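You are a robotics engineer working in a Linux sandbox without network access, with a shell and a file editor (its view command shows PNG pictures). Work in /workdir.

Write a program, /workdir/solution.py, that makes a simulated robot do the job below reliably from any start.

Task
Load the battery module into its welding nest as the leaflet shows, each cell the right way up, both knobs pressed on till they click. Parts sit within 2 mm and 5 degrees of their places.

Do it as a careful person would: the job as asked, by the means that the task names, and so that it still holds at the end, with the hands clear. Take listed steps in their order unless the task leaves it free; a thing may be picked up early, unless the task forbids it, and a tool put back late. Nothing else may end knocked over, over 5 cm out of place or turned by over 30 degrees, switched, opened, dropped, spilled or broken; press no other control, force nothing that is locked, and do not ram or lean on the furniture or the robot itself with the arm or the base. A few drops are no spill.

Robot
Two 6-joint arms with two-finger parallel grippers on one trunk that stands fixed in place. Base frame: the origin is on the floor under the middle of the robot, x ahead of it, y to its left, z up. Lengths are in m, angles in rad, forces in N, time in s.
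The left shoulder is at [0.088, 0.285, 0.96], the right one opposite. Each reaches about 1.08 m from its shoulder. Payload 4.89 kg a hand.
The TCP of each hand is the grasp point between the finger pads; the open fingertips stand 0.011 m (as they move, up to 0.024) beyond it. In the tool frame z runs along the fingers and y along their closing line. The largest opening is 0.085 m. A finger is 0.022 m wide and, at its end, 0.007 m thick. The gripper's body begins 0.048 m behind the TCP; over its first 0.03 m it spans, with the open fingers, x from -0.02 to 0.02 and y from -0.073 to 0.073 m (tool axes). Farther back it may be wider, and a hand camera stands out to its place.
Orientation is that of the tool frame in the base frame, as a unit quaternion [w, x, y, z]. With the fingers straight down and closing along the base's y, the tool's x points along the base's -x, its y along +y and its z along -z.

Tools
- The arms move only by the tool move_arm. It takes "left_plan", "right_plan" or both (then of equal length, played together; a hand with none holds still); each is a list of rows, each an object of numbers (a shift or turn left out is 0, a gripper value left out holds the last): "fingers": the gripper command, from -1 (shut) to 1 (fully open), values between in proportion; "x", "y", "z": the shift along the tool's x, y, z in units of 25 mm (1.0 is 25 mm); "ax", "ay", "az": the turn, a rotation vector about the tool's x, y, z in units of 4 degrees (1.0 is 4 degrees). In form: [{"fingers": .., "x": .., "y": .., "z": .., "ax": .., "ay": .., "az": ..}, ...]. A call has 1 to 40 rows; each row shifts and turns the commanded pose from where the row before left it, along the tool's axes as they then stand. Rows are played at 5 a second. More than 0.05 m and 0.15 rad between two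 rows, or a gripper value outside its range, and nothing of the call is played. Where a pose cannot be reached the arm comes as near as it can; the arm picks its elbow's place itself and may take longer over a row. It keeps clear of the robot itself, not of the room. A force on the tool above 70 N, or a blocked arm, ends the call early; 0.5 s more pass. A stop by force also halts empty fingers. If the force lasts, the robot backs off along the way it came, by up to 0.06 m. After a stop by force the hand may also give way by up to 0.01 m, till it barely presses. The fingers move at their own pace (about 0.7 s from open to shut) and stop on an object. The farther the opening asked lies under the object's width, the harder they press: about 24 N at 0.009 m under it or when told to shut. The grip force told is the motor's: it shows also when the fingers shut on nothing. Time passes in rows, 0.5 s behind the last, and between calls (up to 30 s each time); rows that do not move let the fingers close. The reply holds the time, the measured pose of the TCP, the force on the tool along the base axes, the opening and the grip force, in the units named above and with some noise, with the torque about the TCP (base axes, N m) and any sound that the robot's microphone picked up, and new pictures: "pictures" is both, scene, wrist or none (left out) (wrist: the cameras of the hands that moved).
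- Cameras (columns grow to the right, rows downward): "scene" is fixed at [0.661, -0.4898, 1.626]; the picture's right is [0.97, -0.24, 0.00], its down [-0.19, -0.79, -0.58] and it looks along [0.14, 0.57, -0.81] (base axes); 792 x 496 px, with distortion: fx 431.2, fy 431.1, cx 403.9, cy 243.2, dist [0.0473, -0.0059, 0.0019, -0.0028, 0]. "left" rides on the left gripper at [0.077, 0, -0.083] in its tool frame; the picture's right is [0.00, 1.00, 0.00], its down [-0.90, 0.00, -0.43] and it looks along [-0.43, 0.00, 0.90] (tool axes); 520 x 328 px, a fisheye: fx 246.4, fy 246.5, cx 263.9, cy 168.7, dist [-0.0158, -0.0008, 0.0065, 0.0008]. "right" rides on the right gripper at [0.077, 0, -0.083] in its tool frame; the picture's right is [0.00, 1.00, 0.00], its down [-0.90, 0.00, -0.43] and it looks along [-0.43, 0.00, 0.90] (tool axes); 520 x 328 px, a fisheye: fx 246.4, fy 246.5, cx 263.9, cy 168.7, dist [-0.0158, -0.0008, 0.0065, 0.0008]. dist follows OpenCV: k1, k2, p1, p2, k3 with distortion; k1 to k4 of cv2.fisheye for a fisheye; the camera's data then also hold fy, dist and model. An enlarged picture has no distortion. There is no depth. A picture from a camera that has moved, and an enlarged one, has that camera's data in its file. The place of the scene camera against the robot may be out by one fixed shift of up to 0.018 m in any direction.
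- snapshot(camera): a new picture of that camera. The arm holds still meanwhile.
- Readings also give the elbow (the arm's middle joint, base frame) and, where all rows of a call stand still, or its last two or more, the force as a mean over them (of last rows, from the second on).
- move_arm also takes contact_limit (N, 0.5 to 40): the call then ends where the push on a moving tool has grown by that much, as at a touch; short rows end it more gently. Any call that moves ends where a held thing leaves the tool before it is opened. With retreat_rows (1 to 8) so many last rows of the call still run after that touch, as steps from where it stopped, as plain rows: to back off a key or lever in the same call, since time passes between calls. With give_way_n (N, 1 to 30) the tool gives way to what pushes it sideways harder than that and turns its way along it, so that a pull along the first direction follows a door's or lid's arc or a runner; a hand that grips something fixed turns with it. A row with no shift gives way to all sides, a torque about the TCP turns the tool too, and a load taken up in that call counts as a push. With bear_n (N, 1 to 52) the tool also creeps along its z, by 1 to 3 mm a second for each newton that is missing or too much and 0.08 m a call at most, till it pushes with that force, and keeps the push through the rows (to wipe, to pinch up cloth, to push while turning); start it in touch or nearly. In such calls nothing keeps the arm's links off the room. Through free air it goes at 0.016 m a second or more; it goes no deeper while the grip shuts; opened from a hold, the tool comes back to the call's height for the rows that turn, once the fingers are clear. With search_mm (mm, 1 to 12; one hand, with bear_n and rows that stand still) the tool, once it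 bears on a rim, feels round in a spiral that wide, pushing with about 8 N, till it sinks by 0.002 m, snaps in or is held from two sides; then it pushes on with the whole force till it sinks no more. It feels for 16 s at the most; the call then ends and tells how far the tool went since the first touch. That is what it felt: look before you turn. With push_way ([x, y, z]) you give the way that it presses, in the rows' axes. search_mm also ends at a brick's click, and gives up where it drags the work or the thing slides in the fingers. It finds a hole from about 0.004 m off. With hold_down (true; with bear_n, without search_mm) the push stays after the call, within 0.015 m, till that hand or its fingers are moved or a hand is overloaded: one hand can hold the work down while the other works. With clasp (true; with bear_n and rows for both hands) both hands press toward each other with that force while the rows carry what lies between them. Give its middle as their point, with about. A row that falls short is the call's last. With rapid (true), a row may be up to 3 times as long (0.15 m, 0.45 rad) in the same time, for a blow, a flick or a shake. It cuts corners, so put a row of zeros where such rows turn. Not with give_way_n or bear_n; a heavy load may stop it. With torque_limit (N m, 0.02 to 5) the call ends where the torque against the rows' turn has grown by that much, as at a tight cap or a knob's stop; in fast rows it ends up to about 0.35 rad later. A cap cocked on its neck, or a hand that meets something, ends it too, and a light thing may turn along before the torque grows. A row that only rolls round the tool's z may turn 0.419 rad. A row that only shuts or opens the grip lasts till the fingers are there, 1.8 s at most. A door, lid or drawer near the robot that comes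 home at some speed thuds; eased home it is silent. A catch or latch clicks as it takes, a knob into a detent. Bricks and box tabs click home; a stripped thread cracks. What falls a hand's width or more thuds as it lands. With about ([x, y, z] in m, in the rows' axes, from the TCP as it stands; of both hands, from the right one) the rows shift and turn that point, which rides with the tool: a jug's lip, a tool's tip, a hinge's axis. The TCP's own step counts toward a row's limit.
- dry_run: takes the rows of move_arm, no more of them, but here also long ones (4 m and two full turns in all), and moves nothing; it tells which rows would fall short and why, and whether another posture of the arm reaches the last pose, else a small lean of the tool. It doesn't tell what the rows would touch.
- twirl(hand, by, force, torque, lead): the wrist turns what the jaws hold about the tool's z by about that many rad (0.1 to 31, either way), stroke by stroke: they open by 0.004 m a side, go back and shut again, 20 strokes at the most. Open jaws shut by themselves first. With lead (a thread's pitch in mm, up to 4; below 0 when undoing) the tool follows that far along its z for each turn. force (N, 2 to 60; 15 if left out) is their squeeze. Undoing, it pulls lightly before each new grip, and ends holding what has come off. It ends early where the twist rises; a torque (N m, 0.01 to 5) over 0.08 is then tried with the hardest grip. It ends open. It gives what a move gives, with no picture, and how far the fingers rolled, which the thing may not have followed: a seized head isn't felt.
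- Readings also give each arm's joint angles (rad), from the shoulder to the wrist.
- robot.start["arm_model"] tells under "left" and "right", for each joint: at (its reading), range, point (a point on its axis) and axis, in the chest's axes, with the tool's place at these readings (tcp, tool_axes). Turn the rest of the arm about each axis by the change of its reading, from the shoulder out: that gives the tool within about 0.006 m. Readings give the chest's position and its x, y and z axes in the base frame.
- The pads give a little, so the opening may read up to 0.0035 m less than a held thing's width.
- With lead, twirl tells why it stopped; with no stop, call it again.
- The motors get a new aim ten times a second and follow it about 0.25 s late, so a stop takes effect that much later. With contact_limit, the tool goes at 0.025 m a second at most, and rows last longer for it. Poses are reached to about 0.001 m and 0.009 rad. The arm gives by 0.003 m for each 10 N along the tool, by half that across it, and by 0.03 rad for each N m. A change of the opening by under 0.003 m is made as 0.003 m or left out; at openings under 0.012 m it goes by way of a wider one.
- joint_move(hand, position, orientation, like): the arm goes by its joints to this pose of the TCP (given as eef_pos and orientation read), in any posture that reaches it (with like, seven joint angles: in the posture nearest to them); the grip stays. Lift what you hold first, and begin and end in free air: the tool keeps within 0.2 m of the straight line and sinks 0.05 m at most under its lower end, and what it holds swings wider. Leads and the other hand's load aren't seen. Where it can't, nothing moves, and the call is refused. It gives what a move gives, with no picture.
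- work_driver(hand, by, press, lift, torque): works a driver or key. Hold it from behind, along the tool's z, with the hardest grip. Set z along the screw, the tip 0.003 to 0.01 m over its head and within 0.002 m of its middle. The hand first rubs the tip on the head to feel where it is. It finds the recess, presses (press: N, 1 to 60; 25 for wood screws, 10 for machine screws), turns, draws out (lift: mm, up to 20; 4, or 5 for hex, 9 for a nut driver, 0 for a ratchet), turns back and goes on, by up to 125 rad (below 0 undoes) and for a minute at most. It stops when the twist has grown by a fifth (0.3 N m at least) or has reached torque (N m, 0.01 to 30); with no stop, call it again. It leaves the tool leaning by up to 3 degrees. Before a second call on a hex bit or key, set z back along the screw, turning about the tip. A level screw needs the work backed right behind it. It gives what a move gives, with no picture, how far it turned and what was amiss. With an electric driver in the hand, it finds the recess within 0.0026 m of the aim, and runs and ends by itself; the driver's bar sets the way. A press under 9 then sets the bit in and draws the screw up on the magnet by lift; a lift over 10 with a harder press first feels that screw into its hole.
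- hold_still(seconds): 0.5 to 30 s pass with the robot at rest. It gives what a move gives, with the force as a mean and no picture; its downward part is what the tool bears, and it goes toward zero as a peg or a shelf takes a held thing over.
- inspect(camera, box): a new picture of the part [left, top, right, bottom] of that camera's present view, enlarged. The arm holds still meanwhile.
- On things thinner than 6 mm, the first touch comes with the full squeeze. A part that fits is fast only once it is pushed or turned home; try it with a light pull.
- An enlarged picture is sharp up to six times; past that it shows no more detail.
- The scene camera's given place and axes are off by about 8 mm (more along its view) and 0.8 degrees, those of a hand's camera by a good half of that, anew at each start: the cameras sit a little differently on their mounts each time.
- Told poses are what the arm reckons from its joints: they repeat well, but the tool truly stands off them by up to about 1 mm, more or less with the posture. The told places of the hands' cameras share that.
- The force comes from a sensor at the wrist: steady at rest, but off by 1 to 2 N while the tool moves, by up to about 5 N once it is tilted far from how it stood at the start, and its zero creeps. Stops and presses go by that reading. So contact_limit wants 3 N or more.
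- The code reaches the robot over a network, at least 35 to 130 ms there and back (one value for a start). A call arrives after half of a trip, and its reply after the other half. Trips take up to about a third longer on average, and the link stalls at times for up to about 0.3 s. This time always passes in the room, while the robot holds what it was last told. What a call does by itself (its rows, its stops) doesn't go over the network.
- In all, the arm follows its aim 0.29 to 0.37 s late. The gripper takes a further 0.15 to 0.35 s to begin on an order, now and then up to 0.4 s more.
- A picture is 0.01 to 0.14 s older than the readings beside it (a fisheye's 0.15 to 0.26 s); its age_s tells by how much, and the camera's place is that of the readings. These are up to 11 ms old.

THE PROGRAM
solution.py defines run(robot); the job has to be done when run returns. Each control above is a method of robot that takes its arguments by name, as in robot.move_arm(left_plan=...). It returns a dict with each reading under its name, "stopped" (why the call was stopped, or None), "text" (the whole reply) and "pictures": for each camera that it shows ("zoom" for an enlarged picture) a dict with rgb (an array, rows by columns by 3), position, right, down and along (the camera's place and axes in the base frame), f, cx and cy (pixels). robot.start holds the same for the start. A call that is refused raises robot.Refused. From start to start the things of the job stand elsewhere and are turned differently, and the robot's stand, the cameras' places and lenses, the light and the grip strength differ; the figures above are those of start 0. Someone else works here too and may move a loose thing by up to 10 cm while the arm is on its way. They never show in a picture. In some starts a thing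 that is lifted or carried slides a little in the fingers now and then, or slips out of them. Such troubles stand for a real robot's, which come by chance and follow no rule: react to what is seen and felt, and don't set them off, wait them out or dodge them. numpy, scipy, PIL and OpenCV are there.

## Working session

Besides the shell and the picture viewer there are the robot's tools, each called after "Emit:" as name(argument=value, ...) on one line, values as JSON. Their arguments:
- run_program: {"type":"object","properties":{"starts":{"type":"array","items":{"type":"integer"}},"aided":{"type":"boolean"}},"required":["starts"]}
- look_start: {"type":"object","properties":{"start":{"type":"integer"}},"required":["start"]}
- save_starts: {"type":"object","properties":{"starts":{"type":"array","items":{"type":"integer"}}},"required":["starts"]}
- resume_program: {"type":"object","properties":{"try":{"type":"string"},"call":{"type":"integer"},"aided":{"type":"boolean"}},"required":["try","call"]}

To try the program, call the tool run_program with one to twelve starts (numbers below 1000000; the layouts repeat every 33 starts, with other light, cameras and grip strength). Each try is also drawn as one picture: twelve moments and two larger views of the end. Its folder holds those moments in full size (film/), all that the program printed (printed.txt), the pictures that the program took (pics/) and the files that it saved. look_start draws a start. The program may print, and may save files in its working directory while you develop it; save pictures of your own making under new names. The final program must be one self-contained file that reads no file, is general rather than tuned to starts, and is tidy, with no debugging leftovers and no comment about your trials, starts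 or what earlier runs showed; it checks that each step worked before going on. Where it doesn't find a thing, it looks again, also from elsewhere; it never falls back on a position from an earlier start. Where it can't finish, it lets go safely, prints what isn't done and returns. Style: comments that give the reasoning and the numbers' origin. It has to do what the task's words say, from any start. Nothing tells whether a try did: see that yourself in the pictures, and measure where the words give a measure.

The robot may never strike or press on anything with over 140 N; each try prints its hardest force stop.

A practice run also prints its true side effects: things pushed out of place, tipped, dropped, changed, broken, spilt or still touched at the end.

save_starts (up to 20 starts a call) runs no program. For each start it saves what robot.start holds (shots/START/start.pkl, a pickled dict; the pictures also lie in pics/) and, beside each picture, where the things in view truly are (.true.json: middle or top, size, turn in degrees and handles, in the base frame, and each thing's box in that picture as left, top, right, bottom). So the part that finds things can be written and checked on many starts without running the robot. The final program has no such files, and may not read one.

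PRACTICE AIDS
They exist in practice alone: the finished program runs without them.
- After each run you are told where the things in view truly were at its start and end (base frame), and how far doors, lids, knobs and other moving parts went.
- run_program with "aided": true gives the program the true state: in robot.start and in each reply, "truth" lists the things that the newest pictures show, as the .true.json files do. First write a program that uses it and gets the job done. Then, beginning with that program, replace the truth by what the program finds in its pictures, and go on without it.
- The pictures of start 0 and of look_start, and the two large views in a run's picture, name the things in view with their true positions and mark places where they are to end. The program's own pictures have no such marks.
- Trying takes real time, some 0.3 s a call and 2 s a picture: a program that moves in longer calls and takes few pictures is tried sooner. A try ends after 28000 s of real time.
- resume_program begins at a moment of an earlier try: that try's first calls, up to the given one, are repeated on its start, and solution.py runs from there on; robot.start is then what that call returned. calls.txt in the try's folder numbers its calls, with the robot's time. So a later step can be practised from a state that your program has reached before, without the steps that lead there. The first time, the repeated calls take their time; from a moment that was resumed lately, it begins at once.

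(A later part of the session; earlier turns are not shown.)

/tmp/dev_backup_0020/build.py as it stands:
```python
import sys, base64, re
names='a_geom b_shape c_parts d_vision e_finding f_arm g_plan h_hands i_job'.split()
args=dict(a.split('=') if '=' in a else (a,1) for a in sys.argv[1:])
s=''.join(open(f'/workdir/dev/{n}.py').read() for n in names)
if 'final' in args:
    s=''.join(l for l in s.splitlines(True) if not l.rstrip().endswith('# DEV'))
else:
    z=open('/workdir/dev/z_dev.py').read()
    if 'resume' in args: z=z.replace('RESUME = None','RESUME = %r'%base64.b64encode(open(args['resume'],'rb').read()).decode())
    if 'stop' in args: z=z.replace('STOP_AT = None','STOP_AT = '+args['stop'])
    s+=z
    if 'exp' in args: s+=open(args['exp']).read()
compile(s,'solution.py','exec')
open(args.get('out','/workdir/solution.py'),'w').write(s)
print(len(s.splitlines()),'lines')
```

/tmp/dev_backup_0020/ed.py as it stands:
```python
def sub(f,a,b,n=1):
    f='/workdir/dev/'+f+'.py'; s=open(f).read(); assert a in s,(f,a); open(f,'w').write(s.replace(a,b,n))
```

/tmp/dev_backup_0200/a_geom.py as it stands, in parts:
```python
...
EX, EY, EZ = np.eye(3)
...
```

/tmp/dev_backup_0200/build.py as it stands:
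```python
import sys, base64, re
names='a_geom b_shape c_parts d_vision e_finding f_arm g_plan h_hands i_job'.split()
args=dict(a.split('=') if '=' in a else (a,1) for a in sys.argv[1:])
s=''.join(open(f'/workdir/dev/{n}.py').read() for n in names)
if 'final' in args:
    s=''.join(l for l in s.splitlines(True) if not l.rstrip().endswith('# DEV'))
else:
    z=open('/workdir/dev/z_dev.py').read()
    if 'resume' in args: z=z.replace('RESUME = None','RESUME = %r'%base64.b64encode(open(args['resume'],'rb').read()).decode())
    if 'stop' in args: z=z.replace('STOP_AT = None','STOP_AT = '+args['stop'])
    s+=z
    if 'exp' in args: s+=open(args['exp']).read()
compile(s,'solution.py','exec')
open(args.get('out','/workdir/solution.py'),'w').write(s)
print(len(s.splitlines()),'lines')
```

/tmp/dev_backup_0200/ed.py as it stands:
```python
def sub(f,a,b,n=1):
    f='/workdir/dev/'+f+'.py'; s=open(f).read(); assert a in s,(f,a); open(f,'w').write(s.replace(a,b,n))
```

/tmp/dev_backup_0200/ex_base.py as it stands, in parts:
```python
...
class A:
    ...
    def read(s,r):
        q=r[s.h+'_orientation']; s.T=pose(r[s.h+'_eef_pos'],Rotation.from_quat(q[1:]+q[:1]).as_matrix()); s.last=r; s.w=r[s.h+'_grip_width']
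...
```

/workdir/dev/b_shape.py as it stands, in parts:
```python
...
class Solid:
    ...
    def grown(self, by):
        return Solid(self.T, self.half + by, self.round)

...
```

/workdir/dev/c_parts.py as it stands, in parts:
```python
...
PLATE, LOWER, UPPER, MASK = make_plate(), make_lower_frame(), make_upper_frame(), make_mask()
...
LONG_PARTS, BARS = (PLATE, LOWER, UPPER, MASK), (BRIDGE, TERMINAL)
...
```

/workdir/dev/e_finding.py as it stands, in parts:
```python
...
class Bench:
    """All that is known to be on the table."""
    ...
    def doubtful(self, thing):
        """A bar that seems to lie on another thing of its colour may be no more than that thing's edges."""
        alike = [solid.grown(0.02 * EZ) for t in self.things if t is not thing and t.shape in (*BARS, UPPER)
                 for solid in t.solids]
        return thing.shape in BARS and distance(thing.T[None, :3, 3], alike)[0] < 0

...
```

```bash
cd /workdir; grep -av "^ *[0-9]* c[0-9]* t[0-9]*    " runs/040_start117/log.txt | grep -av "found welding\|found knob" | cut -c1-220 | head -28
```

```text
  50 c468 t1085 fit seated bridge bus bar score 0.85 merit 0.82 n 86 moved [0.2 1.3 1.9 | -0.09 0.38 -0.89] err [0.1 0.4 1.1 | 1.34 0.91 0.43] (836.2 -3.3 831.6) yaw -90.6 tilt 0.4 pics [468]
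 173 c521 t1178 === checkpoint middle bridge bus bar
 173 c521 t1178 MISHAP no bridge bus bar was found
 234 c542 t1243 fit seated bridge bus bar score 0.61 merit 0.61 n 94 moved [0.6 1.2 3.1 | -0.40 0.01 -1.51] err [0.2 0.5 1.2 | 1.35 0.88 0.40] (836.2 -3.7 832.8) yaw -91.3 tilt 0.4 pics [542]
 234 c542 t1243 fit askew bridge bus bar score 0.88 merit 0.81 n 73 moved [0.8 2.7 1.6 | 5.96 -1.47 -1.37] err [0.2 0.4 1.2 | 1.30 1.05 0.50] (837.6 -3.9 831.3) yaw -91.2 tilt 6.1 pics [542]
 236 c544 t1246 fit seated bridge bus bar score 0.85 merit 0.79 n 73 moved [-0.0 1.3 1.6 | -0.16 -0.18 -0.22] err [0.3 0.3 1.0 | 1.25 0.64 0.50] (836.2 -3.1 831.3) yaw -90.0 tilt 0.2 pics [544]
 265 c561 t1267 found bridge bus bar (836.1 -3.2 831.8) yaw -90.0 tilt 0.2 score 0.60 merit 0.60 recalled
 300 c579 t1298 found bridge bus bar (836.1 -3.2 831.8) yaw -90.0 tilt 0.2 score 0.60 merit 0.60 recalled
 336 c597 t1328 found bridge bus bar (836.1 -3.2 831.8) yaw -90.0 tilt 0.2 score 0.49 merit 0.49 recalled
 339 c597 t1328 === checkpoint middle bridge bus bar
 340 c597 t1328 fetch bridge bus bar (836.1 -3.2 831.8) yaw -90.0 tilt 0.2 left G(-0 3 29) pitch -10 heading -180 open 18 gap 0.0 cost 0.16+0.22
 349 c599 t1341 fit sight bridge bus bar score 0.85 merit 0.85 n 99 moved [0.5 -2.4 5.9 | 0.39 0.52 -0.49] err [0.2 0.5 0.8 | 0.81 1.17 0.56] (833.7 -3.7 837.7) yaw -90.4 tilt 0.4 pics [599]
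 360 c602 t1349 set down (716.0 9.7 740.0) yaw 90.2 tilt 0.0 left G(-0 3 29) pitch -10 heading -180 open 18 gap 0.0 cost 0.16+0.29
 363 c604 t1351 loose load [-0.0 0.3 -0.6 | -3.63 0.06 0.05] 0.98 firm 0.57
 363 c604 t1351 fit load bridge bus bar score 0.97 merit 0.71 n 64 moved [-0.0 0.3 -0.6 | -3.63 0.06 0.05] err [0.1 0.4 0.5 | 0.91 0.50 0.37] (714.5 8.6 826.9) yaw 90.4 tilt 3.6 pics [604]
 376 c608 t1360 fit sight bridge bus bar score 1.00 merit 1.00 n 97 moved [-0.0 -1.2 -0.2 | 0.07 0.03 0.24] err [0.1 0.2 0.5 | 0.28 0.28 0.30] (717.2 9.7 739.8) yaw 90.4 tilt 0.1 pics [608]
 376 c608 t1360 === checkpoint middle bridge bus bar
 377 c608 t1360 fetch bridge bus bar (717.2 9.7 739.8) yaw 90.4 tilt 0.1 left G(-0 3 29) pitch -10 heading -180 open 18 gap 0.0 cost 0.16+0.06
 380 c610 t1363 fit sight bridge bus bar score 1.00 merit 1.00 n 97 moved [0.5 -0.0 -0.0 | 0.05 0.02 0.01] err [0.1 0.3 0.5 | 0.27 0.28 0.30] (717.2 10.2 739.7) yaw 90.5 tilt 0.1 pics [610]
 390 c613 t1372 put middle bridge bus bar left G(-0 4 29) pitch -10 heading -180 open 18 gap 1.5 cost 0.00+0.34
 393 c615 t1374 fit stack stack score 0.91 merit 0.60 n 446 moved [-0.5 -0.1 -0.6 | -0.00 0.01 -0.08] err [0.1 0.1 0.3 | 0.05 0.05 0.07] (835.0 10.2 755.2) yaw -89.9 tilt 0.0 pics [615]
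 398 c617 t1377 fit stack stack score 0.83 merit 0.50 n 378 moved [-0.7 -0.1 -0.1 | 0.01 0.00 -0.08] err [0.1 0.1 0.3 | 0.05 0.05 0.08] (835.0 10.4 755.7) yaw -89.9 tilt 0.0 pics [617]
 405 c619 t1381 bar height 1.8 [ 0.   -0.3   1.2   0.03  0.01  0.  ]
 405 c619 t1381 bar height 1.8 [ 0.   -0.3   1.2   0.03  0.01  0.  ]
 412 c622 t1384 fit seated bridge bus bar score 1.00 merit 0.93 n 79 moved [0.3 -0.2 -1.3 | -0.21 -0.23 -0.29] err [0.1 0.5 0.6 | 0.65 0.66 0.36] (834.8 -2.9 828.4) yaw -90.2 tilt 0.3 pics [622]
 412 c622 t1384 === checkpoint welding mask
 417 c624 t1387 fit stack stack score 0.68 merit 0.37 n 286 moved [-0.3 0.5 -0.6 | 0.00 0.00 -0.06] err [0.1 0.1 0.4 | 0.05 0.05 0.11] (835.6 10.1 755.1) yaw -89.8 tilt 0.0 pics [624]
 417 c624 t1387 fetch welding mask (690.2 389.4 739.9) yaw -156.0 tilt 0.0 left G(-12 0 29) pitch 10 heading -156 open 68 gap 0.0 cost 0.24+0.24
```

```bash
cd /workdir; export OPENBLAS_NUM_THREADS=1; cat > /tmp/e1.py <<'EOF'
exec(open('/workdir/dev/ed.py').read())
sub('e_finding','''        alike = [solid.grown(0.02 * EZ) for t in self.things if t is not thing and t.shape in (*BARS, UPPER)''','''        alike = [solid.grown(0.02 * EZ) for t in self.loose if t is not thing and t.shape in (*BARS, UPPER)''')
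EOF
python3 /tmp/e1.py; python3 dev/build.py
timeout 500 python3 dev/stock.py 037_start111 037_start113 037_start114 037_start119 2>&1 | tail -20
```

```text
2521 lines
037_start111 worst 4.4 insulating plate [] [] 21s
037_start113 worst 1.8 lower cell frame [] [] 21s
037_start114 worst 2.2 lower cell frame [] [] 18s
037_start119 worst 1.9 bridge bus bar [] [] 23s
```

Emit:
run_program(starts=[123,124,125,126,127,128,129,130,131,132,133,134])

```text
start 123: the program ran to its end; ended at 1001 s after 444 calls; force stops 0; side effects: none; picture: runs/041_start123/film.png
truly, at the start (base frame, m): insulating plate middle [0.735, -0.31, 0.752], turned -90.0 degrees; lower cell frame middle [0.903, -0.269, 0.779], turned -98.0 degrees; upper cell frame middle [0.639, -0.336, 0.748], turned 96.0 degrees; battery cell middle [0.828, 0.339, 0.775], turned -90.0 degrees; battery cell middle [1.008, 0.207, 0.775], turned 5.0 degrees; battery cell middle [0.828, 0.287, 0.775], turned -90.0 degrees; battery cell middle [0.882, 0.287, 0.775], turned -90.0 degrees; battery cell middle [0.828, 0.235, 0.775], turned -90.0 degrees; battery cell middle [0.882, 0.235, 0.775], turned -90.0 degrees; battery cell middle [0.828, 0.183, 0.775], turned -90.0 degrees; battery cell middle [0.882, 0.183, 0.775], turned -90.0 degrees; battery cell middle [0.806, 0.081, 0.775], turned -81.0 degrees; battery cell middle [0.882, 0.131, 0.775], turned -90.0 degrees; bridge bus bar middle [0.651, -0.029, 0.746], turned -84.0 degrees; bridge bus bar middle [0.93, -0.027, 0.746], turned -15.0 degrees; terminal bus bar middle [0.952, -0.177, 0.746], turned -170.0 degrees
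truly, at the end (base frame, m): insulating plate middle [0.835, -0.04, 0.757], turned -90.0 degrees; lower cell frame middle [0.835, -0.04, 0.788], turned -90.0 degrees; upper cell frame middle [0.835, -0.04, 0.825], turned -90.0 degrees; battery cell middle [0.848, 0.012, 0.794], turned -135.0 degrees; battery cell middle [0.822, -0.092, 0.794], turned -29.0 degrees; battery cell middle [0.848, -0.066, 0.794], turned -15.0 degrees; battery cell middle [0.848, -0.014, 0.794], turned -60.0 degrees; battery cell middle [0.822, 0.012, 0.794], turned -45.0 degrees; battery cell middle [0.822, -0.014, 0.794], turned -9.0 degrees; battery cell middle [0.848, -0.092, 0.794], turned -60.0 degrees; battery cell middle [0.822, -0.04, 0.794], turned -115.0 degrees; battery cell middle [0.848, -0.04, 0.794], turned 9.0 degrees; battery cell middle [0.822, -0.066, 0.794], turned -171.0 degrees; bridge bus bar middle [0.834, -0.053, 0.835], turned -90.0 degrees; bridge bus bar middle [0.834, -0.002, 0.835], turned -90.0 degrees; terminal bus bar middle [0.835, -0.093, 0.835], turned -90.0 degrees
Trying again: the fingers met something on the way to the welding mask
The module is loaded and both knobs have clicked.

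start 124: the program ran to its end; ended at 1666 s after 700 calls; force stops 0; side effects: none; picture: runs/041_start124/film.png
truly, at the start (base frame, m): insulating plate middle [0.691, -0.345, 0.752], turned -93.0 degrees; lower cell frame middle [1.057, -0.32, 0.769], turned 106.0 degrees; upper cell frame middle [0.873, -0.263, 0.758], turned -84.0 degrees; battery cell middle [0.828, 0.339, 0.775], turned -90.0 degrees; battery cell middle [0.739, 0.345, 0.775], turned -29.0 degrees; battery cell middle [0.828, 0.287, 0.775], turned -90.0 degrees; battery cell middle [0.882, 0.287, 0.775], turned -90.0 degrees; battery cell middle [0.828, 0.235, 0.775], turned -90.0 degrees; battery cell middle [0.882, 0.235, 0.775], turned -90.0 degrees; battery cell middle [0.828, 0.183, 0.775], turned -90.0 degrees; battery cell middle [0.916, 0.17, 0.775], turned -56.0 degrees; battery cell middle [0.794, 0.131, 0.775], turned -152.0 degrees; battery cell middle [0.882, 0.131, 0.775], turned -90.0 degrees; bridge bus bar middle [0.93, -0.009, 0.746], turned 151.0 degrees; bridge bus bar middle [0.692, 0.057, 0.746], turned 9.0 degrees; terminal bus bar middle [0.668, -0.052, 0.746], turned -35.0 degrees
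truly, at the end (base frame, m): insulating plate middle [0.835, -0.04, 0.757], turned -90.0 degrees; lower cell frame middle [0.835, -0.04, 0.788], turned -90.0 degrees; upper cell frame middle [0.835, -0.04, 0.825], turned -90.0 degrees; battery cell middle [0.848, -0.014, 0.794], turned -60.0 degrees; battery cell middle [0.848, 0.012, 0.794], turned -74.0 degrees; battery cell middle [0.848, -0.066, 0.794], turned -15.0 degrees; battery cell middle [0.822, -0.014, 0.794], turned 2.0 degrees; battery cell middle [0.822, 0.012, 0.794], turned -24.0 degrees; battery cell middle [0.822, -0.04, 0.794], turned -114.0 degrees; battery cell middle [0.848, -0.092, 0.794], turned -61.0 degrees; battery cell middle [0.822, -0.066, 0.794], turned 166.0 degrees; battery cell middle [0.848, -0.04, 0.794], turned -137.0 degrees; battery cell middle [0.822, -0.092, 0.794], turned -113.0 degrees; bridge bus bar middle [0.716, -0.16, 0.746], turned -90.0 degrees; bridge bus bar middle [0.692, 0.057, 0.746], turned 9.0 degrees; terminal bus bar middle [0.725, -0.083, 0.753], turned 133.0 degrees
Trying again: the lower cell frame slipped out of the fingers
Trying again: the terminal bus bar slipped out of the fingers
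Trying again: the terminal bus bar is no longer where it was
Trying again: the terminal bus bar is no longer where it was
Trying again: the terminal bus bar is no longer where it was
Trying again: the terminal bus bar is no longer where it was
Trying again: the terminal bus bar is no longer where it was
Trying again: the terminal bus bar is no longer where it was
Trying again: the terminal bus bar is no longer where it was
Stopped: too many tries. Not done: terminal bus bar, left bridge bus bar, middle bridge bus bar, welding mask, left knob, right knob.

start 125: the program ran to its end; ended at 1033 s after 445 calls; force stops 0; side effects: none; picture: runs/041_start125/film.png
truly, at the start (base frame, m): insulating plate middle [0.735, -0.31, 0.752], turned -90.0 degrees; lower cell frame middle [1.106, -0.327, 0.769], turned -143.0 degrees; upper cell frame middle [0.891, -0.292, 0.758], turned -86.0 degrees; battery cell middle [0.828, 0.339, 0.775], turned -90.0 degrees; battery cell middle [0.992, 0.263, 0.775], turned -156.0 degrees; battery cell middle [0.828, 0.287, 0.775], turned -90.0 degrees; battery cell middle [0.882, 0.287, 0.775], turned -90.0 degrees; battery cell middle [0.828, 0.235, 0.775], turned -90.0 degrees; battery cell middle [0.882, 0.235, 0.775], turned -90.0 degrees; battery cell middle [0.828, 0.183, 0.775], turned -90.0 degrees; battery cell middle [0.882, 0.183, 0.775], turned -90.0 degrees; battery cell middle [0.775, 0.076, 0.775], turned -80.0 degrees; battery cell middle [0.882, 0.131, 0.775], turned -90.0 degrees; bridge bus bar middle [0.731, 0.015, 0.746], turned -104.0 degrees; bridge bus bar middle [0.645, -0.33, 0.746], turned -175.0 degrees; terminal bus bar middle [0.933, 0.081, 0.746], turned 3.0 degrees
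truly, at the end (base frame, m): insulating plate middle [0.835, -0.04, 0.757], turned 90.0 degrees; lower cell frame middle [0.835, -0.04, 0.788], turned 90.0 degrees; upper cell frame middle [0.835, -0.04, 0.825], turned -90.0 degrees; battery cell middle [0.848, 0.012, 0.794], turned -135.0 degrees; battery cell middle [0.822, -0.066, 0.794], turned 63.0 degrees; battery cell middle [0.848, -0.066, 0.794], turned -15.0 degrees; battery cell middle [0.848, -0.014, 0.794], turned -59.0 degrees; battery cell middle [0.822, 0.012, 0.794], turned -45.0 degrees; battery cell middle [0.822, -0.014, 0.794], turned -8.0 degrees; battery cell middle [0.848, -0.092, 0.794], turned -60.0 degrees; battery cell middle [0.822, -0.04, 0.794], turned -112.0 degrees; battery cell middle [0.848, -0.04, 0.794], turned -79.0 degrees; battery cell middle [0.822, -0.092, 0.794], turned -112.0 degrees; bridge bus bar middle [0.834, -0.053, 0.835], turned -89.0 degrees; bridge bus bar middle [0.834, -0.001, 0.835], turned 90.0 degrees; terminal bus bar middle [0.835, -0.093, 0.835], turned -90.0 degrees
The module is loaded and both knobs have clicked.

start 126: the program ran to its end; ended at 1146 s after 487 calls; force stops 0; side effects: none; picture: runs/041_start126/film.png
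truly, at the start (base frame, m): insulating plate middle [0.71, -0.329, 0.752], turned -87.0 degrees; lower cell frame middle [1.029, -0.329, 0.774], turned 59.0 degrees; upper cell frame middle [0.85, -0.301, 0.758], turned 90.0 degrees; battery cell middle [0.828, 0.339, 0.775], turned -90.0 degrees; battery cell middle [0.914, 0.367, 0.775], turned -64.0 degrees; battery cell middle [0.828, 0.287, 0.775], turned -90.0 degrees; battery cell middle [0.882, 0.287, 0.775], turned -90.0 degrees; battery cell middle [0.828, 0.235, 0.775], turned -90.0 degrees; battery cell middle [0.882, 0.235, 0.775], turned -90.0 degrees; battery cell middle [0.828, 0.183, 0.775], turned -90.0 degrees; battery cell middle [0.882, 0.183, 0.775], turned -90.0 degrees; battery cell middle [0.831, 0.086, 0.775], turned 109.0 degrees; battery cell middle [0.882, 0.131, 0.775], turned -90.0 degrees; bridge bus bar middle [0.639, -0.088, 0.746], turned -132.0 degrees; bridge bus bar middle [0.654, 0.019, 0.746], turned 57.0 degrees; terminal bus bar middle [0.93, -0.038, 0.746], turned -180.0 degrees
truly, at the end (base frame, m): insulating plate middle [0.835, -0.04, 0.757], turned 90.0 degrees; lower cell frame middle [0.835, -0.04, 0.788], turned -90.0 degrees; upper cell frame middle [0.835, -0.04, 0.825], turned -90.0 degrees; battery cell middle [0.848, 0.012, 0.794], turned -135.0 degrees; battery cell middle [0.848, -0.014, 0.794], turned -87.0 degrees; battery cell middle [0.848, -0.066, 0.794], turned -15.0 degrees; battery cell middle [0.822, -0.014, 0.794], turned -1.0 degrees; battery cell middle [0.822, -0.04, 0.794], turned -114.0 degrees; battery cell middle [0.822, -0.066, 0.794], turned -90.0 degrees; battery cell middle [0.822, -0.092, 0.794], turned -114.0 degrees; battery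 cell middle [0.822, 0.012, 0.794], turned -7.0 degrees; battery cell middle [0.848, -0.04, 0.794], turned -147.0 degrees; battery cell middle [0.848, -0.092, 0.794], turned -165.0 degrees; bridge bus bar middle [0.835, -0.053, 0.835], turned -90.0 degrees; bridge bus bar middle [0.834, -0.001, 0.835], turned -90.0 degrees; terminal bus bar middle [0.835, -0.092, 0.835], turned -90.0 degrees
Trying again: the battery cell slipped out of the fingers
Trying again: the upper cell frame slipped out of the fingers
Trying again: the upper cell frame slipped out of the fingers
The module is loaded and both knobs have clicked.

start 127: the program ran to its end; ended at 645 s after 207 calls; force stops 0; side effects: none; picture: runs/041_start127/film.png
truly, at the start (base frame, m): insulating plate middle [0.745, -0.26, 0.752], turned -88.0 degrees; lower cell frame middle [1.05, -0.325, 0.769], turned -146.0 degrees; upper cell frame middle [0.826, -0.26, 0.758], turned -90.0 degrees; battery cell middle [0.795, 0.412, 0.775], turned -38.0 degrees; battery cell middle [0.956, 0.282, 0.775], turned -154.0 degrees; battery cell middle [0.828, 0.337, 0.775], turned -90.0 degrees; battery cell middle [0.882, 0.337, 0.775], turned -90.0 degrees; battery cell middle [0.828, 0.285, 0.775], turned -90.0 degrees; battery cell middle [0.882, 0.285, 0.775], turned -90.0 degrees; battery cell middle [0.828, 0.233, 0.775], turned -90.0 degrees; battery cell middle [0.882, 0.233, 0.775], turned -90.0 degrees; battery cell middle [0.785, 0.182, 0.775], turned 57.0 degrees; battery cell middle [0.882, 0.181, 0.775], turned -90.0 degrees; bridge bus bar middle [0.661, -0.07, 0.746], turned -42.0 degrees; bridge bus bar middle [0.917, -0.014, 0.746], turned 31.0 degrees; terminal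 bus bar middle [0.719, 0.067, 0.746], turned -32.0 degrees
truly, at the end (base frame, m): insulating plate middle [0.857, -0.146, 0.753], turned -180.0 degrees; lower cell frame middle [1.05, -0.325, 0.769], turned -146.0 degrees; upper cell frame middle [0.827, -0.263, 0.758], turned -90.0 degrees; battery cell middle [0.795, 0.412, 0.775], turned -38.0 degrees; battery cell middle [0.956, 0.282, 0.775], turned -154.0 degrees; battery cell middle [0.828, 0.337, 0.775], turned -90.0 degrees; battery cell middle [0.882, 0.337, 0.775], turned -90.0 degrees; battery cell middle [0.828, 0.285, 0.775], turned -90.0 degrees; battery cell middle [0.882, 0.285, 0.775], turned -90.0 degrees; battery cell middle [0.828, 0.233, 0.775], turned -90.0 degrees; battery cell middle [0.882, 0.233, 0.775], turned -90.0 degrees; battery cell middle [0.785, 0.182, 0.775], turned 57.0 degrees; battery cell middle [0.882, 0.181, 0.775], turned -90.0 degrees; bridge bus bar middle [0.661, -0.07, 0.746], turned -42.0 degrees; bridge bus bar middle [0.717, -0.009, 0.746], turned 90.0 degrees; terminal bus bar middle [0.719, 0.067, 0.746], turned -32.0 degrees
Trying again: the insulating plate slipped out of the fingers
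Trying again: no way was found to bring the insulating plate to its place
Trying again: no way was found to bring the insulating plate to its place
Trying again: no way was found to bring the insulating plate to its place
Trying again: no way was found to bring the insulating plate to its place
Trying again: the insulating plate is no longer where it was
Trying again: no way was found to bring the insulating plate to its place
Trying again: no way was found to bring the insulating plate to its place
Stopped: too many tries. Not done: insulating plate, lower cell frame, cell 1 of the back row, cell 2 of the back row, cell 3 of the back row, cell 4 of the back row, cell 5 of the back row, cell 1 of the front row, cell 2 of the front row, cell 3 of the front row, cell 4 of the front row, cell 5 of the front row, upper cell frame, terminal bus bar, left bridge bus bar, middle bridge bus bar, welding mask, left knob, right knob.

start 128: the program ran to its end; ended at 1138 s after 490 calls; force stops 0; side effects: none; picture: runs/041_start128/film.png
truly, at the start (base frame, m): insulating plate middle [0.735, -0.31, 0.752], turned -90.0 degrees; lower cell frame middle [0.869, -0.29, 0.779], turned 120.0 degrees; upper cell frame middle [0.736, 0.027, 0.748], turned 87.0 degrees; battery cell middle [0.828, 0.339, 0.775], turned -90.0 degrees; battery cell middle [1.005, 0.306, 0.775], turned 31.0 degrees; battery cell middle [0.828, 0.287, 0.775], turned -90.0 degrees; battery cell middle [0.933, 0.212, 0.775], turned 30.0 degrees; battery cell middle [0.828, 0.235, 0.775], turned -90.0 degrees; battery cell middle [0.882, 0.235, 0.775], turned -90.0 degrees; battery cell middle [0.828, 0.183, 0.775], turned -90.0 degrees; battery cell middle [0.882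, 0.183, 0.775], turned -90.0 degrees; battery cell middle [0.828, 0.131, 0.775], turned -90.0 degrees; battery cell middle [0.882, 0.131, 0.775], turned -90.0 degrees; bridge bus bar middle [0.644, 0.047, 0.746], turned -115.0 degrees; bridge bus bar middle [0.943, 0.151, 0.746], turned -15.0 degrees; terminal bus bar middle [0.908, -0.038, 0.746], turned 15.0 degrees
truly, at the end (base frame, m): insulating plate middle [0.835, -0.04, 0.757], turned -90.0 degrees; lower cell frame middle [0.835, -0.04, 0.788], turned 90.0 degrees; upper cell frame middle [0.835, -0.04, 0.825], turned -90.0 degrees; battery cell middle [0.848, 0.012, 0.794], turned -135.0 degrees; battery cell middle [0.822, -0.092, 0.794], turned -14.0 degrees; battery cell middle [0.848, -0.014, 0.794], turned -60.0 degrees; battery cell middle [0.822, -0.066, 0.794], turned -125.0 degrees; battery cell middle [0.848, -0.066, 0.794], turned -31.0 degrees; battery cell middle [0.822, 0.012, 0.794], turned -50.0 degrees; battery cell middle [0.848, -0.092, 0.794], turned -60.0 degrees; battery cell middle [0.822, -0.014, 0.794], turned 0.0 degrees; battery cell middle [0.848, -0.04, 0.794], turned -45.0 degrees; battery cell middle [0.822, -0.04, 0.794], turned -115.0 degrees; bridge bus bar middle [0.834, -0.053, 0.835], turned -90.0 degrees; bridge bus bar middle [0.835, -0.001, 0.835], turned -90.0 degrees; terminal bus bar middle [0.835, -0.092, 0.835], turned -90.0 degrees
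Trying again: the bridge bus bar doesn't go in
The module is loaded and both knobs have clicked.

start 129: the program ran to its end; ended at 1012 s after 426 calls; force stops 0; side effects: none; picture: runs/041_start129/film.png
truly, at the start (base frame, m): insulating plate middle [0.742, -0.294, 0.752], turned -90.0 degrees; lower cell frame middle [0.949, -0.14, 0.769], turned 98.0 degrees; upper cell frame middle [0.859, -0.429, 0.754], turned 110.0 degrees; battery cell middle [0.794, 0.34, 0.775], turned 170.0 degrees; battery cell middle [0.784, 0.435, 0.775], turned 12.0 degrees; battery cell middle [0.828, 0.287, 0.775], turned -90.0 degrees; battery cell middle [0.882, 0.287, 0.775], turned -90.0 degrees; battery cell middle [0.828, 0.235, 0.775], turned -90.0 degrees; battery cell middle [0.882, 0.235, 0.775], turned -90.0 degrees; battery cell middle [0.828, 0.183, 0.775], turned -90.0 degrees; battery cell middle [0.882, 0.183, 0.775], turned -90.0 degrees; battery cell middle [0.783, 0.126, 0.775], turned -48.0 degrees; battery cell middle [0.858, 0.081, 0.775], turned 89.0 degrees; bridge bus bar middle [0.877, -0.189, 0.746], turned -8.0 degrees; bridge bus bar middle [0.632, -0.327, 0.746], turned 1.0 degrees; terminal bus bar middle [0.706, 0.042, 0.746], turned 10.0 degrees
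truly, at the end (base frame, m): insulating plate middle [0.835, -0.04, 0.757], turned 90.0 degrees; lower cell frame middle [0.835, -0.04, 0.788], turned 90.0 degrees; upper cell frame middle [0.835, -0.04, 0.825], turned -90.0 degrees; battery cell middle [0.848, -0.04, 0.794], turned 110.0 degrees; battery cell middle [0.848, -0.014, 0.794], turned 33.0 degrees; battery cell middle [0.822, 0.012, 0.794], turned -54.0 degrees; battery cell middle [0.848, -0.066, 0.794], turned -59.0 degrees; battery cell middle [0.822, -0.04, 0.794], turned -98.0 degrees; battery cell middle [0.822, -0.014, 0.794], turned 0.0 degrees; battery cell middle [0.848, -0.092, 0.794], turned -59.0 degrees; battery cell middle [0.822, -0.066, 0.794], turned -82.0 degrees; battery cell middle [0.848, 0.012, 0.794], turned -63.0 degrees; battery cell middle [0.822, -0.092, 0.794], turned 82.0 degrees; bridge bus bar middle [0.835, -0.053, 0.835], turned -90.0 degrees; bridge bus bar middle [0.835, -0.001, 0.835], turned 90.0 degrees; terminal bus bar middle [0.835, -0.093, 0.835], turned -90.0 degrees
The module is loaded and both knobs have clicked.

start 130: the program ran to its end; ended at 948 s after 396 calls; force stops 0; side effects: none; picture: runs/041_start130/film.png
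truly, at the start (base frame, m): insulating plate middle [0.735, -0.31, 0.752], turned -90.0 degrees; lower cell frame middle [1.045, -0.347, 0.769], turned -26.0 degrees; upper cell frame middle [0.87, -0.285, 0.758], turned -81.0 degrees; battery cell middle [0.651, 0.304, 0.775], turned 27.0 degrees; battery cell middle [0.972, 0.403, 0.775], turned 82.0 degrees; battery cell middle [0.718, 0.296, 0.775], turned 86.0 degrees; battery cell middle [0.882, 0.287, 0.775], turned -90.0 degrees; battery cell middle [0.828, 0.235, 0.775], turned -90.0 degrees; battery cell middle [0.882, 0.235, 0.775], turned -90.0 degrees; battery cell middle [0.828, 0.183, 0.775], turned -90.0 degrees; battery cell middle [0.882, 0.183, 0.775], turned -90.0 degrees; battery cell middle [0.698, 0.143, 0.775], turned -137.0 degrees; battery cell middle [0.882, 0.131, 0.775], turned -90.0 degrees; bridge bus bar middle [0.964, 0.107, 0.746], turned -81.0 degrees; bridge bus bar middle [0.768, 0.114, 0.746], turned 44.0 degrees; terminal bus bar middle [0.914, -0.104, 0.746], turned -28.0 degrees
truly, at the end (base frame, m): insulating plate middle [0.835, -0.04, 0.757], turned 90.0 degrees; lower cell frame middle [0.835, -0.04, 0.788], turned 90.0 degrees; upper cell frame middle [0.835, -0.04, 0.825], turned -90.0 degrees; battery cell middle [0.848, -0.014, 0.794], turned -147.0 degrees; battery cell middle [0.848, -0.066, 0.794], turned -97.0 degrees; battery cell middle [0.848, -0.092, 0.794], turned 101.0 degrees; battery cell middle [0.822, -0.014, 0.794], turned -9.0 degrees; battery cell middle [0.822, 0.012, 0.794], turned -45.0 degrees; battery cell middle [0.822, -0.04, 0.794], turned -114.0 degrees; battery cell middle [0.848, -0.04, 0.794], turned -45.0 degrees; battery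 cell middle [0.822, -0.066, 0.794], turned -90.0 degrees; battery cell middle [0.848, 0.012, 0.794], turned 178.0 degrees; battery cell middle [0.822, -0.092, 0.794], turned -113.0 degrees; bridge bus bar middle [0.835, -0.053, 0.835], turned -90.0 degrees; bridge bus bar middle [0.835, -0.001, 0.835], turned 90.0 degrees; terminal bus bar middle [0.835, -0.093, 0.835], turned -90.0 degrees
The module is loaded and both knobs have clicked.

start 131: the program ran to its end; ended at 980 s after 411 calls; force stops 0; side effects: none; picture: runs/041_start131/film.png
truly, at the start (base frame, m): insulating plate middle [0.735, -0.26, 0.752], turned -90.0 degrees; lower cell frame middle [0.986, -0.325, 0.777], turned -12.0 degrees; upper cell frame middle [0.826, -0.26, 0.758], turned -90.0 degrees; battery cell middle [0.828, 0.389, 0.775], turned -90.0 degrees; battery cell middle [0.882, 0.389, 0.775], turned -90.0 degrees; battery cell middle [0.828, 0.337, 0.775], turned -90.0 degrees; battery cell middle [0.882, 0.337, 0.775], turned -90.0 degrees; battery cell middle [0.828, 0.285, 0.775], turned -90.0 degrees; battery cell middle [0.882, 0.285, 0.775], turned -90.0 degrees; battery cell middle [0.828, 0.233, 0.775], turned -90.0 degrees; battery cell middle [0.882, 0.233, 0.775], turned -90.0 degrees; battery cell middle [0.835, 0.145, 0.775], turned 28.0 degrees; battery cell middle [0.949, 0.175, 0.775], turned -57.0 degrees; bridge bus bar middle [0.947, 0.08, 0.746], turned 23.0 degrees; bridge bus bar middle [0.753, -0.033, 0.746], turned 21.0 degrees; terminal bus bar middle [0.732, 0.052, 0.746], turned 157.0 degrees
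truly, at the end (base frame, m): insulating plate middle [0.835, 0.01, 0.757], turned 90.0 degrees; lower cell frame middle [0.835, 0.01, 0.788], turned 90.0 degrees; upper cell frame middle [0.835, 0.01, 0.825], turned -90.0 degrees; battery cell middle [0.848, 0.062, 0.794], turned -135.0 degrees; battery cell middle [0.848, 0.036, 0.794], turned -90.0 degrees; battery cell middle [0.848, 0.01, 0.794], turned -150.0 degrees; battery cell middle [0.848, -0.016, 0.794], turned -75.0 degrees; battery cell middle [0.848, -0.042, 0.794], turned -150.0 degrees; battery cell middle [0.822, 0.036, 0.794], turned -7.0 degrees; battery cell middle [0.822, 0.01, 0.794], turned -112.0 degrees; battery cell middle [0.822, 0.062, 0.794], turned -22.0 degrees; battery cell middle [0.822, -0.016, 0.794], turned 140.0 degrees; battery cell middle [0.822, -0.042, 0.794], turned -92.0 degrees; bridge bus bar middle [0.835, -0.003, 0.835], turned 90.0 degrees; bridge bus bar middle [0.835, 0.049, 0.835], turned 90.0 degrees; terminal bus bar middle [0.835, -0.043, 0.835], turned -90.0 degrees
The module is loaded and both knobs have clicked.

start 132: the program ran to its end; ended at 981 s after 417 calls; force stops 0; side effects: none; picture: runs/041_start132/film.png
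truly, at the start (base frame, m): insulating plate middle [0.71, -0.228, 0.752], turned -91.0 degrees; lower cell frame middle [1.026, -0.219, 0.774], turned -22.0 degrees; upper cell frame middle [0.854, -0.193, 0.758], turned -91.0 degrees; battery cell middle [0.828, 0.439, 0.775], turned -90.0 degrees; battery cell middle [0.872, 0.484, 0.775], turned 102.0 degrees; battery cell middle [0.828, 0.387, 0.775], turned -90.0 degrees; battery cell middle [0.882, 0.387, 0.775], turned -90.0 degrees; battery cell middle [0.828, 0.335, 0.775], turned -90.0 degrees; battery cell middle [0.882, 0.335, 0.775], turned -90.0 degrees; battery cell middle [0.828, 0.283, 0.775], turned -90.0 degrees; battery cell middle [0.882, 0.283, 0.775], turned -90.0 degrees; battery cell middle [0.799, 0.201, 0.775], turned 89.0 degrees; battery cell middle [0.882, 0.231, 0.775], turned -90.0 degrees; bridge bus bar middle [0.927, 0.07, 0.746], turned -117.0 degrees; bridge bus bar middle [0.941, 0.156, 0.746], turned -48.0 degrees; terminal bus bar middle [0.63, 0.145, 0.746], turned -124.0 degrees
truly, at the end (base frame, m): insulating plate middle [0.835, 0.06, 0.757], turned -90.0 degrees; lower cell frame middle [0.835, 0.06, 0.788], turned 90.0 degrees; upper cell frame middle [0.835, 0.06, 0.825], turned -90.0 degrees; battery cell middle [0.848, 0.06, 0.794], turned -165.0 degrees; battery cell middle [0.848, 0.086, 0.794], turned 93.0 degrees; battery cell middle [0.848, 0.112, 0.794], turned -134.0 degrees; battery cell middle [0.848, 0.034, 0.794], turned -120.0 degrees; battery cell middle [0.848, 0.008, 0.794], turned -165.0 degrees; battery cell middle [0.822, 0.086, 0.794], turned 142.0 degrees; battery cell middle [0.822, 0.06, 0.794], turned -39.0 degrees; battery cell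 middle [0.822, 0.034, 0.794], turned 7.0 degrees; battery cell middle [0.822, 0.008, 0.794], turned 68.0 degrees; battery cell middle [0.822, 0.112, 0.794], turned -156.0 degrees; bridge bus bar middle [0.835, 0.099, 0.835], turned 90.0 degrees; bridge bus bar middle [0.836, 0.046, 0.835], turned -90.0 degrees; terminal bus bar middle [0.835, 0.007, 0.835], turned -90.0 degrees
The module is loaded and both knobs have clicked.

start 133: the program ran to its end; ended at 1129 s after 445 calls; force stops 0; side effects: none; picture: runs/041_start133/film.png
truly, at the start (base frame, m): insulating plate middle [0.735, -0.31, 0.752], turned -90.0 degrees; lower cell frame middle [1.018, -0.345, 0.769], turned 59.0 degrees; upper cell frame middle [0.857, -0.312, 0.758], turned -90.0 degrees; battery cell middle [0.828, 0.339, 0.775], turned -90.0 degrees; battery cell middle [0.97, 0.431, 0.775], turned 9.0 degrees; battery cell middle [0.828, 0.287, 0.775], turned -90.0 degrees; battery cell middle [0.882, 0.287, 0.775], turned -90.0 degrees; battery cell middle [0.828, 0.235, 0.775], turned -90.0 degrees; battery cell middle [0.882, 0.235, 0.775], turned -90.0 degrees; battery cell middle [0.828, 0.183, 0.775], turned -90.0 degrees; battery cell middle [0.882, 0.183, 0.775], turned -90.0 degrees; battery cell middle [0.773, 0.088, 0.775], turned 54.0 degrees; battery cell middle [0.882, 0.131, 0.775], turned -90.0 degrees; bridge bus bar middle [0.683, 0.073, 0.746], turned -168.0 degrees; bridge bus bar middle [0.739, -0.094, 0.746], turned -11.0 degrees; terminal bus bar middle [0.626, 0.154, 0.746], turned -176.0 degrees
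truly, at the end (base frame, m): insulating plate middle [0.835, -0.04, 0.757], turned 90.0 degrees; lower cell frame middle [0.835, -0.04, 0.788], turned 90.0 degrees; upper cell frame middle [0.857, -0.312, 0.758], turned -90.0 degrees; battery cell middle [0.848, -0.04, 0.794], turned -150.0 degrees; battery cell middle [0.848, -0.014, 0.794], turned 51.0 degrees; battery cell middle [0.822, 0.012, 0.794], turned -52.0 degrees; battery cell middle [0.848, -0.066, 0.794], turned -59.0 degrees; battery cell middle [0.821, 0.229, 0.783], turned -84.0 degrees; battery cell middle [0.822, -0.014, 0.794], turned 1.0 degrees; battery cell middle [0.848, -0.092, 0.794], turned -60.0 degrees; battery cell middle [0.882, 0.183, 0.775], turned -90.0 degrees; battery cell middle [0.848, 0.012, 0.794], turned 23.0 degrees; battery cell middle [0.822, -0.04, 0.794], turned -150.0 degrees; bridge bus bar middle [0.683, 0.073, 0.746], turned -168.0 degrees; bridge bus bar middle [0.739, -0.094, 0.746], turned -11.0 degrees; terminal bus bar middle [0.626, 0.154, 0.746], turned -176.0 degrees
Trying again: the lower cell frame slipped out of the fingers
Trying again: the battery cell slipped out of the fingers
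Trying again: the battery cell is no longer where it was
Trying again: the battery cell is no longer where it was
Trying again: the battery cell is no longer where it was
Trying again: the battery cell is no longer where it was
Trying again: the battery cell is no longer where it was
Trying again: the battery cell is no longer where it was
Trying again: the battery cell is no longer where it was
Trying again: the battery cell is no longer where it was
Stopped: too many tries. Not done: cell 4 of the front row, cell 5 of the front row, upper cell frame, terminal bus bar, left bridge bus bar, middle bridge bus bar, welding mask, left knob, right knob.

start 134: the program ran to its end; ended at 1018 s after 433 calls; force stops 0; side effects: none; picture: runs/041_start134/film.png
truly, at the start (base frame, m): insulating plate middle [0.735, -0.31, 0.752], turned -90.0 degrees; lower cell frame middle [1.029, -0.318, 0.775], turned -145.0 degrees; upper cell frame middle [0.816, -0.309, 0.758], turned -90.0 degrees; battery cell middle [0.796, 0.404, 0.775], turned 64.0 degrees; battery cell middle [0.875, 0.378, 0.775], turned -15.0 degrees; battery cell middle [0.828, 0.287, 0.775], turned -90.0 degrees; battery cell middle [0.882, 0.287, 0.775], turned -90.0 degrees; battery cell middle [0.828, 0.235, 0.775], turned -90.0 degrees; battery cell middle [0.882, 0.235, 0.775], turned -90.0 degrees; battery cell middle [0.828, 0.183, 0.775], turned -90.0 degrees; battery cell middle [0.882, 0.183, 0.775], turned -90.0 degrees; battery cell middle [0.717, 0.022, 0.775], turned 122.0 degrees; battery cell middle [0.882, 0.131, 0.775], turned -90.0 degrees; bridge bus bar middle [0.637, -0.021, 0.746], turned 170.0 degrees; bridge bus bar middle [0.913, -0.107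, 0.746], turned -104.0 degrees; terminal bus bar middle [0.934, 0.042, 0.746], turned -163.0 degrees
truly, at the end (base frame, m): insulating plate middle [0.835, -0.04, 0.757], turned 90.0 degrees; lower cell frame middle [0.835, -0.04, 0.788], turned -90.0 degrees; upper cell frame middle [0.835, -0.04, 0.825], turned -90.0 degrees; battery cell middle [0.848, -0.014, 0.794], turned 175.0 degrees; battery cell middle [0.848, -0.066, 0.794], turned -91.0 degrees; battery cell middle [0.848, -0.092, 0.794], turned -150.0 degrees; battery cell middle [0.822, -0.014, 0.794], turned -2.0 degrees; battery cell middle [0.822, -0.04, 0.794], turned -114.0 degrees; battery cell middle [0.822, -0.066, 0.794], turned -91.0 degrees; battery cell middle [0.822, -0.092, 0.794], turned -114.0 degrees; battery cell middle [0.848, 0.012, 0.794], turned 92.0 degrees; battery cell middle [0.822, 0.012, 0.794], turned -7.0 degrees; bridge bus bar middle [0.834, -0.001, 0.835], turned 90.0 degrees; bridge bus bar middle [0.835, -0.053, 0.835], turned -90.0 degrees; welding mask middle [0.835, -0.04, 0.841], turned 90.0 degrees; lock knob middle [0.835, 0.04, 0.863], turned -84.0 degrees
The module is loaded and both knobs have clicked.
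```

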